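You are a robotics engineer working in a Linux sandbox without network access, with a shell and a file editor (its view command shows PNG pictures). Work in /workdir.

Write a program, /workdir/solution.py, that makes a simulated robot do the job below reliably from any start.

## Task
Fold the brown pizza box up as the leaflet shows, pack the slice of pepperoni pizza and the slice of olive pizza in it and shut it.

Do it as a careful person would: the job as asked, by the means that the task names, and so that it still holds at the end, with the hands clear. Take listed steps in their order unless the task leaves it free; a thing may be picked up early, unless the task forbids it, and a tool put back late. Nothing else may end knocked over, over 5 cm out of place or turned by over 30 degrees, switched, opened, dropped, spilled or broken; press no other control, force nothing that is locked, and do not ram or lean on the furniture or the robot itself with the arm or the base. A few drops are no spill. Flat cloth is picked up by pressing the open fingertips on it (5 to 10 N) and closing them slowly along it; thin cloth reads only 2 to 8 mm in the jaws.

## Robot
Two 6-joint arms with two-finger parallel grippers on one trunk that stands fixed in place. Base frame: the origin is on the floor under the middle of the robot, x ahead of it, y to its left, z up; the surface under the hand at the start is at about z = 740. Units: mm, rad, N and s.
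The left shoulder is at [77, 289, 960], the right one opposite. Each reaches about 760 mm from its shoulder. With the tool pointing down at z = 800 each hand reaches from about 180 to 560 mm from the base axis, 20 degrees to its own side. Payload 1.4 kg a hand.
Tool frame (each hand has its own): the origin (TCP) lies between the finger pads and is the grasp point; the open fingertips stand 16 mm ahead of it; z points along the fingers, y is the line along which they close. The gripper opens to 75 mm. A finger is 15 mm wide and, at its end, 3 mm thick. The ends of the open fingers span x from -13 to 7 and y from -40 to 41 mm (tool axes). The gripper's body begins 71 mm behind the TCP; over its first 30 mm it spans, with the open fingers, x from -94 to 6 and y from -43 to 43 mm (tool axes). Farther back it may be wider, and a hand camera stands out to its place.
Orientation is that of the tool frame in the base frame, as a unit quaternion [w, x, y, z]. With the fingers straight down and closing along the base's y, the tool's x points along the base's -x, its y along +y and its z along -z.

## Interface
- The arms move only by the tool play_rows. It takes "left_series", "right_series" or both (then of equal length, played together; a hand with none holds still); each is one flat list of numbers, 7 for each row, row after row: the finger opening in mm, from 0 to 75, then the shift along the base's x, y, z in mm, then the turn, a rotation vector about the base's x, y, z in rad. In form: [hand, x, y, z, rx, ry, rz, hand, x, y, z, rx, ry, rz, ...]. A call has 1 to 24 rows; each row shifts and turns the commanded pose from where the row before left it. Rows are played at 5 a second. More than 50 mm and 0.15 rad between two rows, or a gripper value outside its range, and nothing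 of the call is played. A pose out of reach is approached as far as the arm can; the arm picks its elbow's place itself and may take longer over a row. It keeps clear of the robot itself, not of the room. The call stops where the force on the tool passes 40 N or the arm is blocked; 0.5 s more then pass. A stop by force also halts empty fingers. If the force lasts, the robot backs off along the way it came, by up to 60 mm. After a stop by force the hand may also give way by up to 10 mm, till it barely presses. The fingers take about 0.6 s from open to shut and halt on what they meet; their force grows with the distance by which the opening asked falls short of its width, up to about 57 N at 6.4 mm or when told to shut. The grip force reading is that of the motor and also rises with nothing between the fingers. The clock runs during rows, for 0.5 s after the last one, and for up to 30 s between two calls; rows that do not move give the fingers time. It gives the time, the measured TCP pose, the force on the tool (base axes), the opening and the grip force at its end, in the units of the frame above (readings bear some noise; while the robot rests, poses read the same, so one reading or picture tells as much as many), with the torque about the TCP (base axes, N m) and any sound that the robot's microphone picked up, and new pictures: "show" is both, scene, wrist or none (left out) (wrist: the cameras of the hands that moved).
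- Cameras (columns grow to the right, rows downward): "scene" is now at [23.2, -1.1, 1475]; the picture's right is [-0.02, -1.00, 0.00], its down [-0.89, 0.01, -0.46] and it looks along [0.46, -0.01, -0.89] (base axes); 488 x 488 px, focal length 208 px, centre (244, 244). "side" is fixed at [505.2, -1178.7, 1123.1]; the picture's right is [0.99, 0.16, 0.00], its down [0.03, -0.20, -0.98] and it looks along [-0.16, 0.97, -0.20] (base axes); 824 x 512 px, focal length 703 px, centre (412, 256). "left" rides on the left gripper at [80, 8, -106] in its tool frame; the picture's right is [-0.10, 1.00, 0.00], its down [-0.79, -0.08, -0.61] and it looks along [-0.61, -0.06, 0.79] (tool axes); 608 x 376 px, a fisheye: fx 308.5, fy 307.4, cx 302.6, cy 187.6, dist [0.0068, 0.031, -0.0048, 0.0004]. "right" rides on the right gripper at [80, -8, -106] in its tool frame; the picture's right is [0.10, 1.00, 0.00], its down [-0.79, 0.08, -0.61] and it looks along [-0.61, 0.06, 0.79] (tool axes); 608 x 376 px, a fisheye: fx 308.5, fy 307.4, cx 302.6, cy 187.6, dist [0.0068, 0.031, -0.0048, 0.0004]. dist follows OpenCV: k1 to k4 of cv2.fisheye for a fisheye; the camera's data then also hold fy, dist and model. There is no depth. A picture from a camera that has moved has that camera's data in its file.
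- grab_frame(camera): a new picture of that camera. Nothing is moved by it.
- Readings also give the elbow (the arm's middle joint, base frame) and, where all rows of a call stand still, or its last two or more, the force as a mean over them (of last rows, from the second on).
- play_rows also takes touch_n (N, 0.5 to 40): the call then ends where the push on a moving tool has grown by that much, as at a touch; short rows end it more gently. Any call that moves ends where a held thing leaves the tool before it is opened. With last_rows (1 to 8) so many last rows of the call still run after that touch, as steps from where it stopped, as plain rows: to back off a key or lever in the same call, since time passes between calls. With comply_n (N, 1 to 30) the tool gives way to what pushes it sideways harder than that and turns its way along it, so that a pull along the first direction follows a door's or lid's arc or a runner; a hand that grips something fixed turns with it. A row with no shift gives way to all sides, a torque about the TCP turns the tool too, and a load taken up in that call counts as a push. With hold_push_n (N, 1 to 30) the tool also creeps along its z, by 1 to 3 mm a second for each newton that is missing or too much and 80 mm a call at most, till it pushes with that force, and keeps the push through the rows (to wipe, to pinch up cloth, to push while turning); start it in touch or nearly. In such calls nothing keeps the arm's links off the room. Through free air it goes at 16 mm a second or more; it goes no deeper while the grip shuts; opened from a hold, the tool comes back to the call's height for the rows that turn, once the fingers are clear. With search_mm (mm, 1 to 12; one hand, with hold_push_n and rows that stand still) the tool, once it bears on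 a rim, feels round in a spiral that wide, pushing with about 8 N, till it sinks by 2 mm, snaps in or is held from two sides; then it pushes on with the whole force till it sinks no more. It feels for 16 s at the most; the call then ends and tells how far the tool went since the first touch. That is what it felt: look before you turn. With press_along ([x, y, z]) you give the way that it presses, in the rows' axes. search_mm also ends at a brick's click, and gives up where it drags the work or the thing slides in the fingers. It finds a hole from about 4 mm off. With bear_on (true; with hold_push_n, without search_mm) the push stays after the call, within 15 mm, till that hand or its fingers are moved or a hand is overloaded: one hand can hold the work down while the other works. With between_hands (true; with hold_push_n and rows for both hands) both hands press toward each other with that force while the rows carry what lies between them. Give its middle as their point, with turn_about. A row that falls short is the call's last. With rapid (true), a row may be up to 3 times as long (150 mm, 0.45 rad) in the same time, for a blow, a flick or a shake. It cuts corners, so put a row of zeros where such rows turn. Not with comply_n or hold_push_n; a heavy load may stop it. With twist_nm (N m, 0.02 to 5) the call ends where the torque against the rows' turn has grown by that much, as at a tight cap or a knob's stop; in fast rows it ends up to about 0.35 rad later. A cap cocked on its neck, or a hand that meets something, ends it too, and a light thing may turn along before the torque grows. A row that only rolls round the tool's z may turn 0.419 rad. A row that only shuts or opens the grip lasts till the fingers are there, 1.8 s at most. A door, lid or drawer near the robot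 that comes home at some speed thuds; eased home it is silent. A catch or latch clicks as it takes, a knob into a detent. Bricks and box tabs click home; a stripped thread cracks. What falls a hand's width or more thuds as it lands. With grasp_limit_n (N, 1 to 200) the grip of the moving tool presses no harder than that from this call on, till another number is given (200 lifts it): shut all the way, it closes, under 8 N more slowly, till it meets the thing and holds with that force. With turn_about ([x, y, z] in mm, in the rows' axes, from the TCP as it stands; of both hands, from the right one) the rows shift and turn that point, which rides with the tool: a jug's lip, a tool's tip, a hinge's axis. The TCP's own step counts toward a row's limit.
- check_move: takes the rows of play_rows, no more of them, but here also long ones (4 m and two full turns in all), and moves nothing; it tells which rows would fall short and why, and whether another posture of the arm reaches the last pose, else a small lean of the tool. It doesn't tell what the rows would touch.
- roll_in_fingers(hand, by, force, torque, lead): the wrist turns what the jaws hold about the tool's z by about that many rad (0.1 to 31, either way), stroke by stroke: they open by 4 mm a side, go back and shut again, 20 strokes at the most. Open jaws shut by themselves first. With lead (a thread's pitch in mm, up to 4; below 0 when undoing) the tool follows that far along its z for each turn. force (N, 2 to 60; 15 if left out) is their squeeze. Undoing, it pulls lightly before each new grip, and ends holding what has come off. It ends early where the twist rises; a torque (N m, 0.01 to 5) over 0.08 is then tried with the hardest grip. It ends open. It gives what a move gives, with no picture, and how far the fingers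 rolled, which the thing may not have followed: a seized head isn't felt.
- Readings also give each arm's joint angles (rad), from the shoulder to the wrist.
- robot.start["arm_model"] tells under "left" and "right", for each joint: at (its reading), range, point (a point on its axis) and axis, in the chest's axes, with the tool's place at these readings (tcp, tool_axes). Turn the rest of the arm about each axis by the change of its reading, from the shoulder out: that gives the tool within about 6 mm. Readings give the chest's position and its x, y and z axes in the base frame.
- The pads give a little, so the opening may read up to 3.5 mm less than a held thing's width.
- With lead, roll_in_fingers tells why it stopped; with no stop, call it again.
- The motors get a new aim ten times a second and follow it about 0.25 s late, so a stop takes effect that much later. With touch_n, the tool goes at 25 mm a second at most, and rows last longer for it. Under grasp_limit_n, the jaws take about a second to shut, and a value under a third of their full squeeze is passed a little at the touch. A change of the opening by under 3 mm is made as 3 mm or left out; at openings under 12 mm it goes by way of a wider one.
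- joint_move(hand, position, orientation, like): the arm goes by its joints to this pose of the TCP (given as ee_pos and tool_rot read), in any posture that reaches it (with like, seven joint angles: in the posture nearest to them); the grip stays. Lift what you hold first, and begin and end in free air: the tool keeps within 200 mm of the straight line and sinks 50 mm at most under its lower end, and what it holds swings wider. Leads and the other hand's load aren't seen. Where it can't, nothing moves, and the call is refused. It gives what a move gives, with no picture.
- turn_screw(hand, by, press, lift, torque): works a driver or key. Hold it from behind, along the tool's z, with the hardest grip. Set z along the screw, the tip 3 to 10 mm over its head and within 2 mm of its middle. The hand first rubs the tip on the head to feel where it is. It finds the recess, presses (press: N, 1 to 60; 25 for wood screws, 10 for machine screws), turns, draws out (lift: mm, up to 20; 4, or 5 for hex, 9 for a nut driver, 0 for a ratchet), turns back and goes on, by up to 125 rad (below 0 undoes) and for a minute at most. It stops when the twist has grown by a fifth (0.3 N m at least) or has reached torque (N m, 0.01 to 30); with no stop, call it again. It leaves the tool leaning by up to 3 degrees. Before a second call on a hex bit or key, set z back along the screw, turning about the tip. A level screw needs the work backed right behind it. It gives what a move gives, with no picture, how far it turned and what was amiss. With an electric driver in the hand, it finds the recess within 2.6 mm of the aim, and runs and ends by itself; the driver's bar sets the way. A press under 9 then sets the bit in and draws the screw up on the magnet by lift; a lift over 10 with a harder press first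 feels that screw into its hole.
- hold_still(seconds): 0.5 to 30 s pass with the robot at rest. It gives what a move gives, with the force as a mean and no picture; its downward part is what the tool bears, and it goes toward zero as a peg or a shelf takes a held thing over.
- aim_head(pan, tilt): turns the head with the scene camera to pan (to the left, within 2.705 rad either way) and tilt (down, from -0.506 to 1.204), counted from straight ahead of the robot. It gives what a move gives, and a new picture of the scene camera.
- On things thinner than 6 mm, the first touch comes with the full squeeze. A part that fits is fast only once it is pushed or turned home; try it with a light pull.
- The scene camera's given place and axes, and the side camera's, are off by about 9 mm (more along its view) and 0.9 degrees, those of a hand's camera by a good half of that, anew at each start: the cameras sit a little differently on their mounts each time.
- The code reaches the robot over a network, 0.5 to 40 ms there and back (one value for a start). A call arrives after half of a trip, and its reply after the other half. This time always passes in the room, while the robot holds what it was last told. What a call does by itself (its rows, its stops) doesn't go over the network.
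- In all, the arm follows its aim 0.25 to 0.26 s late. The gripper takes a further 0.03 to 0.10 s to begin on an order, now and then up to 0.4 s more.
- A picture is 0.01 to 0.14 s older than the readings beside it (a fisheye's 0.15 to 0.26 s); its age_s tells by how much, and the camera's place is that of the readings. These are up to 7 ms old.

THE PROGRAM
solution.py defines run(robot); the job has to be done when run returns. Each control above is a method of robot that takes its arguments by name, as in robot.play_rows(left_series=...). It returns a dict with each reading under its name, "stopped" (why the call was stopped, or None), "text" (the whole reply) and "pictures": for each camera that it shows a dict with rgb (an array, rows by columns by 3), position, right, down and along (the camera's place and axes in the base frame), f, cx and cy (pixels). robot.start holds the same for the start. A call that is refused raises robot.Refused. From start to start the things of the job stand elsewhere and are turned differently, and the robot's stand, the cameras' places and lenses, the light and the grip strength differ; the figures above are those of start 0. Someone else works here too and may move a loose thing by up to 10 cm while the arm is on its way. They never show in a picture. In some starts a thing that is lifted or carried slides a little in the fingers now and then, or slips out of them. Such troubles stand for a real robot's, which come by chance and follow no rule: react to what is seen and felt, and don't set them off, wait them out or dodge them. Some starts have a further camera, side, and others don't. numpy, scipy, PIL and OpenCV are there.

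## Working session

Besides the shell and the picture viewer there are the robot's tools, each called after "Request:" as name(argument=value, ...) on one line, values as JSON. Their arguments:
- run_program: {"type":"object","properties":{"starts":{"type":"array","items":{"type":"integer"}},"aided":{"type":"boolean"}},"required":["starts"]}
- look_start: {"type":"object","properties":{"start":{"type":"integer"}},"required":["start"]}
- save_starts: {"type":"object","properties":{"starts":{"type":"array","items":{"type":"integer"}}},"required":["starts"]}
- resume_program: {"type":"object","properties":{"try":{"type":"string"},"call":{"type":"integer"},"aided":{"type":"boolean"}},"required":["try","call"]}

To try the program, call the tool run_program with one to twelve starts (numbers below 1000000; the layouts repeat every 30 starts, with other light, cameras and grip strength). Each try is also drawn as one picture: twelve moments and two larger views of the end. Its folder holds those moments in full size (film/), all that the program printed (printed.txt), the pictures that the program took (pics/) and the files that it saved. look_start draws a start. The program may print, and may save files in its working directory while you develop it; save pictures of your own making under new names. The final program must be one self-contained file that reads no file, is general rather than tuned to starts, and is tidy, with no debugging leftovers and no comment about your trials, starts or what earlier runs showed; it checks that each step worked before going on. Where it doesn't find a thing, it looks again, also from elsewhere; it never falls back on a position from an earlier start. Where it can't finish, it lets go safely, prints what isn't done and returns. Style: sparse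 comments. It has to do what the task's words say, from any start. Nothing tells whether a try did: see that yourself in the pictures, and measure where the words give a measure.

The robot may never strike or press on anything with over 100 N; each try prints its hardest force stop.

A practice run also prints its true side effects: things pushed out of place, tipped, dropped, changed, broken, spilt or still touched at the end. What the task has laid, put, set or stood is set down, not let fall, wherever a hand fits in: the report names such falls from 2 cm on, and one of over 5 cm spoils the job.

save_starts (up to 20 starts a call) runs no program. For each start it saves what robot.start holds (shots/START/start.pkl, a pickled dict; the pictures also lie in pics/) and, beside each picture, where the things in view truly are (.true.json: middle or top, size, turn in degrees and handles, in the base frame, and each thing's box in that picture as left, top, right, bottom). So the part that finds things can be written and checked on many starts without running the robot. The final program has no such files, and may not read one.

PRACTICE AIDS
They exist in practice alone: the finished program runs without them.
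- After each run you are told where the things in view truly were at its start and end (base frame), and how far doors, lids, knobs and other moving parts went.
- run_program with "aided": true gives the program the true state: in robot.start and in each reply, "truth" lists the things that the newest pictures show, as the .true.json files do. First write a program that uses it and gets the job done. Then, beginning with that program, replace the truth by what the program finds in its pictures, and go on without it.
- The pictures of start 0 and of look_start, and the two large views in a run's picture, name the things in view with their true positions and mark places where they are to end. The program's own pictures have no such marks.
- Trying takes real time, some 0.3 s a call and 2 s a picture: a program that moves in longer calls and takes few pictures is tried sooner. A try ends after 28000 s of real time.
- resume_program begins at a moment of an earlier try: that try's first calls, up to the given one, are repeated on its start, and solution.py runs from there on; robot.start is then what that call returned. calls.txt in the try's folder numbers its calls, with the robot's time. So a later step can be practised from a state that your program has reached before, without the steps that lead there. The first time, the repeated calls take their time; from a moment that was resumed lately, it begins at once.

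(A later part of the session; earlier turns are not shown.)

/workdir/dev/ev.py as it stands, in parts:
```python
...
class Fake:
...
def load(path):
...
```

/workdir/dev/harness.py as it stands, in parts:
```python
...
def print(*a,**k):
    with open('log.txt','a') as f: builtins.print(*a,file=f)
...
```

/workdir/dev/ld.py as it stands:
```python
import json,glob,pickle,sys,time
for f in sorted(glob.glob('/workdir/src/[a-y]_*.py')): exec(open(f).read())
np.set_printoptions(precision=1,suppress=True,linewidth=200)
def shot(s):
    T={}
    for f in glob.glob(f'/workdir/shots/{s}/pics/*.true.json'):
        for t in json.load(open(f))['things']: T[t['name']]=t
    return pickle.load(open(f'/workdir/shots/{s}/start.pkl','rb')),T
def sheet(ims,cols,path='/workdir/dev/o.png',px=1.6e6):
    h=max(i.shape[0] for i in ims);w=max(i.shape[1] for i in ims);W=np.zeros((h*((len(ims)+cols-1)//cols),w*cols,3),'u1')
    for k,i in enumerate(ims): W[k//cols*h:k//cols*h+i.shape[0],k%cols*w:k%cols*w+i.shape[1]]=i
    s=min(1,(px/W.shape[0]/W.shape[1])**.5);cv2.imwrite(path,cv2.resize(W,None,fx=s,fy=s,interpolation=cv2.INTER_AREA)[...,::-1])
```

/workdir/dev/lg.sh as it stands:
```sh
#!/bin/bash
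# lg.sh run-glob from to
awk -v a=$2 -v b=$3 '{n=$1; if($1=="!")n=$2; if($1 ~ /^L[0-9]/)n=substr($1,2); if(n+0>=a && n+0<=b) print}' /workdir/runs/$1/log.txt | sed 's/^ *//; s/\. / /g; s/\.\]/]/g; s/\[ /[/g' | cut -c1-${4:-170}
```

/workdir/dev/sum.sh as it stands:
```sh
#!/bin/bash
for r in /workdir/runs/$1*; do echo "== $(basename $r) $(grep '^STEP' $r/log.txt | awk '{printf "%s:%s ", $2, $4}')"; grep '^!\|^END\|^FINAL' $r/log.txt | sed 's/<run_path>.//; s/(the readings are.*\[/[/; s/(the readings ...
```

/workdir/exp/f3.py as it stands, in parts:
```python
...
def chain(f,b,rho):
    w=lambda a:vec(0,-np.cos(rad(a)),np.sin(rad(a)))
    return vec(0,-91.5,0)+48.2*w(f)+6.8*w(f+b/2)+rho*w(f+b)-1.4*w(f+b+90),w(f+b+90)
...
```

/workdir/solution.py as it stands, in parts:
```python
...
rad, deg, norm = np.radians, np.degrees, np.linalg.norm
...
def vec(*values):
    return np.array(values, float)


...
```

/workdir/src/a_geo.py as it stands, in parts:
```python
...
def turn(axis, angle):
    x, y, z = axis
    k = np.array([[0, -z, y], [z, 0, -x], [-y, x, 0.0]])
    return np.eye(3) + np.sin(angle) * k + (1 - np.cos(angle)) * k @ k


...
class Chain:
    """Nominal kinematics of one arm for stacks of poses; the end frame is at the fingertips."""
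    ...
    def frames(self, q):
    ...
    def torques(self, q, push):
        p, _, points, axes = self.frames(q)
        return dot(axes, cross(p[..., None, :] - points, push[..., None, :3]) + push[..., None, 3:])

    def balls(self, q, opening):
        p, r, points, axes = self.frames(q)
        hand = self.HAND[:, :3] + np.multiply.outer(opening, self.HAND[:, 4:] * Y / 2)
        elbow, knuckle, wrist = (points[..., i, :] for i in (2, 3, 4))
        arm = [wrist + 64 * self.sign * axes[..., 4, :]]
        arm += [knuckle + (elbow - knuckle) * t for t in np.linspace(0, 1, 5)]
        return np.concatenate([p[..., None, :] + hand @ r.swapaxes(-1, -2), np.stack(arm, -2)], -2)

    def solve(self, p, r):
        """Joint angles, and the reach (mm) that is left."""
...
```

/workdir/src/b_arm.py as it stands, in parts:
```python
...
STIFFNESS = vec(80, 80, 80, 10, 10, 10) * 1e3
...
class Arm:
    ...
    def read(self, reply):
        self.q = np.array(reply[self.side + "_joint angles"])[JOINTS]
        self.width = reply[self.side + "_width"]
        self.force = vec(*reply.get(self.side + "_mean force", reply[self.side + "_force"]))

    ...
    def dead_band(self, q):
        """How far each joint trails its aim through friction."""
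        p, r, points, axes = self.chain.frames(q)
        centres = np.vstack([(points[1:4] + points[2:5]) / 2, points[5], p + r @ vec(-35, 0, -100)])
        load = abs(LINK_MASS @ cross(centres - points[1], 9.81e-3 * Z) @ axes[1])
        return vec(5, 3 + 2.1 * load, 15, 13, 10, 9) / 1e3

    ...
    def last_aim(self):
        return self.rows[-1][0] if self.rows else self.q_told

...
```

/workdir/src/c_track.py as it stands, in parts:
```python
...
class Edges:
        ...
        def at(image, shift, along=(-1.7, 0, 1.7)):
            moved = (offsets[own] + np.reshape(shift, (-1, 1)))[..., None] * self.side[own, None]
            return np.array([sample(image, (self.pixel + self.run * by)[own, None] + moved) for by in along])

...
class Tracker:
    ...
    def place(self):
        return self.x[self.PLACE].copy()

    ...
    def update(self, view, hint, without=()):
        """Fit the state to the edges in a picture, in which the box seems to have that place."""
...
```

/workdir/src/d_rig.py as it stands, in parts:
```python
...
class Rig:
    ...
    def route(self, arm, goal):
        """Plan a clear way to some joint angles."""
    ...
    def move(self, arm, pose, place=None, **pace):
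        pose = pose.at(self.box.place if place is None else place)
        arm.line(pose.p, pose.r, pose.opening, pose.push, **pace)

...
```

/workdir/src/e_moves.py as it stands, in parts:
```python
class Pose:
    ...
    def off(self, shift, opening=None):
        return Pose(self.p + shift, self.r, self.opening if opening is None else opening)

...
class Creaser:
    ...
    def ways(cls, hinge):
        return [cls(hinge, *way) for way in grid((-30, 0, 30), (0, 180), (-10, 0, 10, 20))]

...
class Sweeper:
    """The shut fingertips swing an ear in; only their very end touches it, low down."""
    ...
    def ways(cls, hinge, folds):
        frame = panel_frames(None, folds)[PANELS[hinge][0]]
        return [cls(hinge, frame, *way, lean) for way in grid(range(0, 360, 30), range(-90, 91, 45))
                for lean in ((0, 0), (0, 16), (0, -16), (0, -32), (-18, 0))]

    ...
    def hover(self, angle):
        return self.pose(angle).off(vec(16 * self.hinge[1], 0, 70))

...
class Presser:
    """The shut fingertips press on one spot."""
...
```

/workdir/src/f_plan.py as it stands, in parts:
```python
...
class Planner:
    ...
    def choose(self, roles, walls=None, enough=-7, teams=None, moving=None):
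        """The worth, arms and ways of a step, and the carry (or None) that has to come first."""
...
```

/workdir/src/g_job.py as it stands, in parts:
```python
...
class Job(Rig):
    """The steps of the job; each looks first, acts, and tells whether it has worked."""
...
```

View /workdir/dev/o.png

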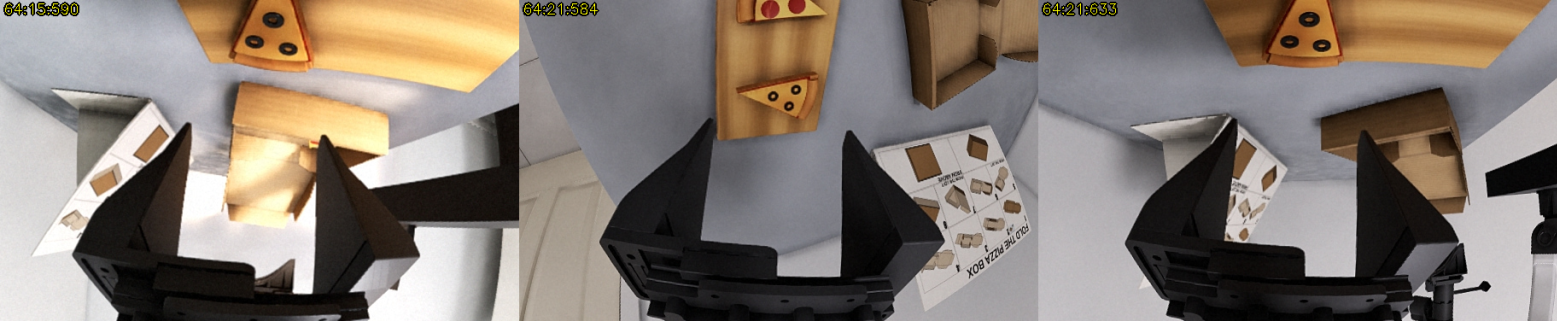

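```bash
cd /workdir && cat > /tmp/a.py <<'EOF'
exec(open('/workdir/dev/ev.py').read())
for i in ('64:22:313','64:8:293','64:15:358','64:21:356','64:26:308','64:29:310','64:0:317'):
    job,v,rec=load(i);a=job.arms[rec['cam']]
    JT=np.array([a.chain.torques(a.q,w) for w in np.eye(6)]).T
    print(i,a.drift,np.linalg.solve(JT,STIFFNESS*a.drift*a.dead_band(a.q))[:3],os.popen(f'dev/lg.sh 064_start{i.split(":")[1]} {rec["n"]-1} {rec["n"]-1} 90').read().strip())
EOF
python3 /tmp/a.py; dev/lg.sh 064_start2 228 242 210; dev/lg.sh 064_start21 183 186 210
```

```text
64:22:313 [ 1.   1.   1.  -1.   0.9  1. ] [-3.2 -1.9 -6.4] 312 roll_front:1773 l[-96 37 4] lag[7.8 -8.2 0.1] w2.4 g30.8 F[-3 7 33] |  393 84 741 1.0
64:8:293 [-1.  1.  1. -1.  1. -1.] [-2.9  1.1 -6.2] 292 roll_front:1773 l[-100 59 8] lag[6.8 -3 -3.6] w2.2 g30.4 F[-3 6 37] |  357 233 741 8.0
64:15:358 [ 1.  1.  1. -1. -1.  1.] [-2.  -2.8 -6.7] 357 roll_front:1773 l[-102 50 6] lag[12.8 -4.7 -1.3] w2.2 g33.6 F[-1 2 31] |  356 285 741
64:21:356 [ 1.  1.  1. -1. -1.  1.] [-2.1 -2.1 -6.4] 355 roll_front:1773 l[-100 53 6] lag[10.6 -5.7 -1.8] w2.3 g31.5 F[-2 4 30] |  401 290 741
64:26:308 [ 1.  1.  1. -1.  1.  1.] [-2.2 -2.6 -6.1] 307 roll_front:1773 l[-97 65 7] lag[7.6 -7.8 -2.2] w2.3 g28.4 F[-2 3 30] |  387 177 741 -2
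64:29:310 [-1.  1.  1. -1. -1. -1.] [-2.3  1.1 -6.2] 309 roll_front:1773 l[-94 61 6] lag[6.2 -3.8 -1.4] w2.5 g28.9 F[-1 2 27] |  396 206 741 -2
64:0:317 [ 1.  1.  1. -1.  1.  1.] [-2.1 -2.6 -6.1] 316 roll_front:1773 l[-90 61 6] lag[6.1 -3.8 -1.5] w2.3 g29.6 F[-1 3 28] |  384 185 741 -6
228 run:2159 l[-209 390 234] lag[3 2.1 -0.7] w0.0 g32.3 F[1 1 0] |  397 88 741 -5.0 0
229 fold_ear:1719 r[61 -177 63] lag[0 0 -1.5] w0.0 g39.8 F[-2 -1 0] |  397 88 741 -5.0 0
230 clench:955 r[62 -177 63] lag[-0.6 0.3 -1.2] w0.0 g39.4 F[-2 -1 0] |  397 88 741 -5.0 0
231 fold_ear:1724 r[60 -176 0] lag[-0.3 1.3 1.5] w0.0 g39.8 F[0 -1 23] |  397 88 742 -5.0 0
! 232 left hand out of reach, approached as far as the arm can row 18 (row 18: the arm would meet the other arm; short by 31.0 mm and 0.07 rad)
232 fold_ear:1727 l[-64 -45 113] lag[-54.9 -84 -19.2] w74.8 g0.1 F[0 1 0] |  397 88 742 -5.0 0
235 let_go:2020 r[74 -187 63] lag[-0.1 -1.7 -1.1] w25.1 g0.0 F[0 -0 -1] |  398 86 742 -5.0 0
236 park:977 l[-211 393 234] lag[4.6 -0 -0.7] w74.8 g0.1 F[1 1 0] |  398 86 742 -5.0 0
237 fold_ear:1719 r[60 -176 63] lag[0.5 -1.1 -0.3] w0.0 g40.5 F[3 2 -1] |  398 86 742 -5.0 0
238 clench:955 r[60 -176 62] lag[0.2 -1.5 -0.2] w0.0 g41.4 F[2 1 -0] |  398 86 742 -5.0 0
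239 fold_ear:1724 r[61 -176 0] lag[-0.8 1.2 1.8] w0.0 g40.7 F[1 -1 21] |  398 86 742 -5.0 0
! 240 left hand out of reach, approached as far as the arm can row 18 (row 18: the arm would meet the other arm; short by 25.0 mm and 0.07 rad)
240 fold_ear:1727 l[-67 -47 110] lag[-51.8 -82.6 -16.9] w74.8 g0.0 F[-1 1 0] |  398 86 742 -5.0 0
183 fold_ear:1737 l[79 -45 20] lag[-4 0.3 -3.4] w0.0 g40.1 F[-0 -1 1] | s+=69 fe+=172 340 284 742 10.0 0
184 fold_ear:1741 l[53 -105 101] lag[-6.9 3.8 -2.9] w0.0 g39.9 F[1 -1 -0] | fe+=92 340 284 742 10.0 0
! 185 right hand out of reach, approached as far as the arm can row 7 (row 7: the arm would meet the other arm; short by 5.0 mm and 0.0 rad)
185 park:977 r[-7 -174 19] lag[-234.9 -559.3 213.1] w0.0 g35.0 F[-0 -0 -0] |  340 284 742 10.0 0
```

```bash
cd /workdir && grep -h -B3 -A1 "force on the tool passed" runs/064*/log.txt | grep -v FAILED | sed 's/^ *//; s/\. / /g; s/the force on the tool passed its limit//' | cut -c1-125 | head -48
```

```text
51 stroke:1674 l[100 -0 9.] lag[3.3 0 2.3] w75.0 g0.1 F[-0 0 1.] |  370 255 741 7.0 0
52 stroke:1674 l[103 -0 10.] lag[0.2 0.1 1 ] w75.0 g0.0 F[ 2 -0 -1.] |  370 255 741 7.0 0
53 stroke:1682 l[105 -1 -2.] lag[-2.6 1.5 1.7] w56.8 g11.9 F[ 4 -1 16.] | s+=2 370 255 741 7.0 0
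! 54 stopped in row 18 (left hand):  at 40 N (the readings are from after the
54 stroke:1696 l[100 0 13.] lag[ 0.3 -0.1 4.2] w50.6 g0.1 F[-0 1 4.] | s+=11 367 255 741 7.0 0
57 let_go:2020 l[72 1 71.] lag[-1.7 -0 -0.1] w75.0 g0.0 F[ 2 -1 -0.] |  366 255 742 7.0 0
--
447 stroke:1696 l[ 62 235 9.] lag[3.4 2.6 2.1] w41.4 g0.1 F[ 4 -0 20.] | w+=94 381 280 742 26.0 0
448 stroke:1696 l[ 60 236 10.] lag[5 2.3 2 ] w37.8 g0.0 F[ 3 -0 19.] | w+=100 381 280 742 26.0 0
449 stroke:1707 l[ 53 236 9.] lag[-1.3 1.5 -7.4] w15.6 g15.7 F[-3 -2 27.] | w+=133 381 280 742 26.0 0
! 450 stopped in row 1 (left hand):  at 40 N (the readings are from after the 
450 crease:1654 l[ 61 236 12.] lag[-0.5 1.6 61.4] w23.8 g1.0 F[0 0 0.] | w+=95 379 278 742 27.0 0
453 let_go:2020 l[ 59 237 79.] lag[-1.9 0.1 -1.8] w48.1 g0.0 F[ 0 -0 -1.] | w+=77 376 275 742 29.0 0
--
69 stroke:1674 l[100 -1 16.] lag[-0.2 0.7 -2.3] w74.9 g0.1 F[ 0 -0 0.] |  366 134 742 -3.0 0
70 stroke:1674 l[99 -0 11.] lag[0.8 0.2 2.8] w74.9 g0.2 F[-1 0 1.] |  366 134 742 -3.0 0
71 stroke:1674 l[101 -1 13.] lag[-0.6 0.3 -0 ] w74.9 g0.1 F[-0 -1 -0.] |  366 134 742 -3.0 0
! 72 stopped in row 5 (left hand):  at 40 N (the readings are from after the 
72 stroke:1682 l[98 1 1.] lag[ 0.2 -0.6 0.5] w74.9 g0.1 F[-0 -1 4.] |  366 134 741 -3.0 0
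75 let_go:2020 l[104 -0 67.] lag[-3.8 0.2 -0.8] w74.5 g0.0 F[-1 -0 -1.] |  361 136 742 -4.0 0
--
402 stroke:1696 l[ 57 239 4.] lag[ 7.4 -1.2 7.8] w40.9 g0.0 F[ 5 0 16.] | w+=92 353 195 742 4.0 0
403 stroke:1696 l[ 54 240 4.] lag[10.7 -1.7 8.1] w33.9 g0.0 F[ 6 1 15.] | w+=105 353 195 742 4.0 0
404 stroke:1707 l[ 55 239 10.] lag[-3.4 -1.2 -8 ] w13.7 g9.5 F[-1 1 22.] | w+=125 352 195 742 4.0 0
! 405 stopped in row 2 (left hand):  at 62 N (the readings are from after the 
405 crease:1654 l[ 51 238 2.] lag[ 9.6 0.2 71.7] w26.6 g0.1 F[-0 0 5.] | w+=80 347 192 742 7.0 0
408 let_go:2020 l[ 55 241 70.] lag[-6 -1.2 -2.6] w44.5 g0.1 F[-0 -0 -1.] | w+=74 342 190 742 9.0 0
```

```bash
cd /workdir; ls runs/064_start2 | head -20; sed -n '232,233p' runs/064_start2/calls.txt | cut -c1-300; grep -A1 "STEP 4" runs/064_start2/log.txt | tail -1; grep "  plan" runs/064_start2/log.txt | tail -1;  grep "  plan.*Presser" runs/064_start21/log.txt | head -1; python3 - <<'EOF'
exec(open('/workdir/dev/ld.py').read())
for n in (0,1,2,3,30,31,32,33):
    s,T=shot(n);p=s['pictures']['scene'];print(n,p['position'],p['along'],p['f'],p['rgb'].shape,s.get('head pan, tilt'),'side' in s['pictures'])
EOF
```

```text
calls.txt
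ck1.key
ck1.pkl
ck2.key
ck2.pkl
ck3.key
ck3.pkl
ck4.key
ck4.pkl
film
film.png
log.txt
pics
printed.txt
solution.py
v
232 562.1 s play_rows
233 562.9 s joint_move
  plan [409.1  80.7  -6.3] l:Sweeperhea270.0,twi0.0,lea[-18   0],cos5.0 r:Pressercos5.0 0s
  plan [409.1  80.7  -6.3] l:Sweeperhea270.0,twi0.0,lea[-18   0],cos5.0 r:Pressercos5.0 0s
  plan [339.8 279.9   9.2] l:Sweeperhea0.0,twi0.0,lea[ 0 16],cos7.0 r:Pressercos5.0 4s
0 [  23.2   -1.1 1475. ] [ 0.5 -0.  -0.9] 208.3 (488, 488, 3) [-0.016, 1.096] True
1 [  39.4 -404.1 2167. ] [ 0.3  0.4 -0.9] 670.4 (488, 488, 3) None True
2 [  73.8    4.1 1823.7] [ 0.4 -0.  -0.9] 377.4 (488, 488, 3) None True
3 [  22.     9.2 1474.4] [ 0.4  0.1 -0.9] 233.8 (488, 488, 3) [0.134, 1.105] True
30 [ 557.8 -219.6 1862.2] [-0.2  0.3 -0.9] 512.7 (488, 488, 3) None True
31 [ 502.3  -31.7 1926.5] [-0.1  0.1 -1. ] 543.0 (488, 488, 3) None True
32 [ 809.5  135.3 1824. ] [-0.3 -0.  -0.9] 479.9 (488, 488, 3) None True
33 [ 352.5  226.4 2231. ] [ 0.  -0.1 -1. ] 626.6 (488, 488, 3) None True
```

```bash
cd /workdir && cat >> dev/ev.py <<'EOF'
def ck(run,i):
    n,first,start,A,D=pickle.load(open(f'/workdir/runs/{run}/ck{i}.pkl','rb'));f=Fake();f.start=start;job=Job(f)
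    for o,d in zip((job,job.left,job.right,job.box),D): vars(o).update(d)
    return job
EOF
cat > /tmp/a.py <<'EOF'
exec(open('/workdir/dev/ev.py').read())
j=ck('064_start2',4);h=('front ear',-1)
_,(a,b),(w,p),_=j.planner.choose([Sweeper.ways(h,j.box.folds),Presser.ways(h)],j.walls,-16)
def go(a,pose):
    pose=pose.at(j.box.place);a.opening=pose.opening;j.route(a,a.solve(pose.p,pose.r)[0])
go(b,p.pose.off(60*Z));j.move(b,p.pose);go(a,w.hover(-12).off(15*Z,75))
B=b.chain.balls(b.last_aim(),0)
for k,(q,o) in enumerate(a.rows[14:],15):
    A=a.chain.balls(q,o);d=norm(A[:,None]-B,axis=2)-Chain.RADII[:,None]-Chain.RADII;print(k,(a.pose(q)[0]-vec(*j.box.place[:2],741))@turn(Z,j.box.place[2]),round(d.min()),np.unravel_index(d.argmin(),d.shape))
print(a.chain.frames(a.rows[17][0])[2][1:5].round(),b.chain.frames(b.last_aim())[2][1:5].round())
EOF
python3 /tmp/a.py
```

```text
15 [-30.3  24.8 129.2] 95 (np.int64(16), np.int64(19))
16 [-40.9  -8.9 121.7] 62 (np.int64(16), np.int64(19))
17 [-54.8 -41.9 114.2] 40 (np.int64(16), np.int64(19))
18 [-72.3 -73.7 106.5] 17 (np.int64(16), np.int64(20))
19 [ -93.  -104.    98.7] 14 (np.int64(16), np.int64(20))
20 [-117.  -132.4   90.8] 14 (np.int64(16), np.int64(21))
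[[  71.  284.  960.]
 [ 149.  172. 1186.]
 [ 281.  -20. 1090.]
 [ 284.  -25. 1016.]] [[  78. -292.  960.]
 [ 306. -192. 1047.]
 [ 507. -104.  922.]
 [ 497. -108.  849.]]
```

```bash
cd /workdir && cat >> /tmp/a.py <<'EOF'
P=b.chain.frames(b.last_aim())[2];U=np.linspace(P[1],P[2],9)
for t in (0,.2,.5,1):
    A=a.chain.balls(a.rows[16][0]*(1-t)+a.rows[17][0]*t,75);d=norm(A[:,None]-U,axis=2)-Chain.RADII[:,None];print(t,round(d.min()),np.unravel_index(d.argmin(),d.shape))
print(A.round()[8:18].tolist())
EOF
python3 /tmp/a.py | tail -5; python3 - <<'EOF'
import cv2,glob
f=sorted(glob.glob('/workdir/runs/064_start2/film/*'));print(f[-4:])
im=cv2.imread('/workdir/start0/pics/000_side.png');cv2.imwrite('/workdir/dev/o.png',cv2.resize(im[0:330,130:520],None,fx=2.2,fy=2.2,interpolation=cv2.INTER_CUBIC))
EOF
```

```text
0 115 (np.int64(16), np.int64(8))
0.2 108 (np.int64(16), np.int64(8))
0.5 97 (np.int64(16), np.int64(8))
1 81 (np.int64(16), np.int64(8))
[[344.0, -14.0, 931.0], [271.0, -21.0, 913.0], [310.0, -44.0, 921.0], [305.0, 8.0, 923.0], [297.0, -21.0, 965.0], [286.0, 67.0, 975.0], [281.0, 108.0, 980.0], [284.0, -25.0, 1016.0], [321.0, -78.0, 1021.0], [281.0, -20.0, 1090.0]]
['/workdir/runs/064_start2/film/08_303s.png', '/workdir/runs/064_start2/film/09_424s.png', '/workdir/runs/064_start2/film/10_535s.png', '/workdir/runs/064_start2/film/11_623s.png']
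```

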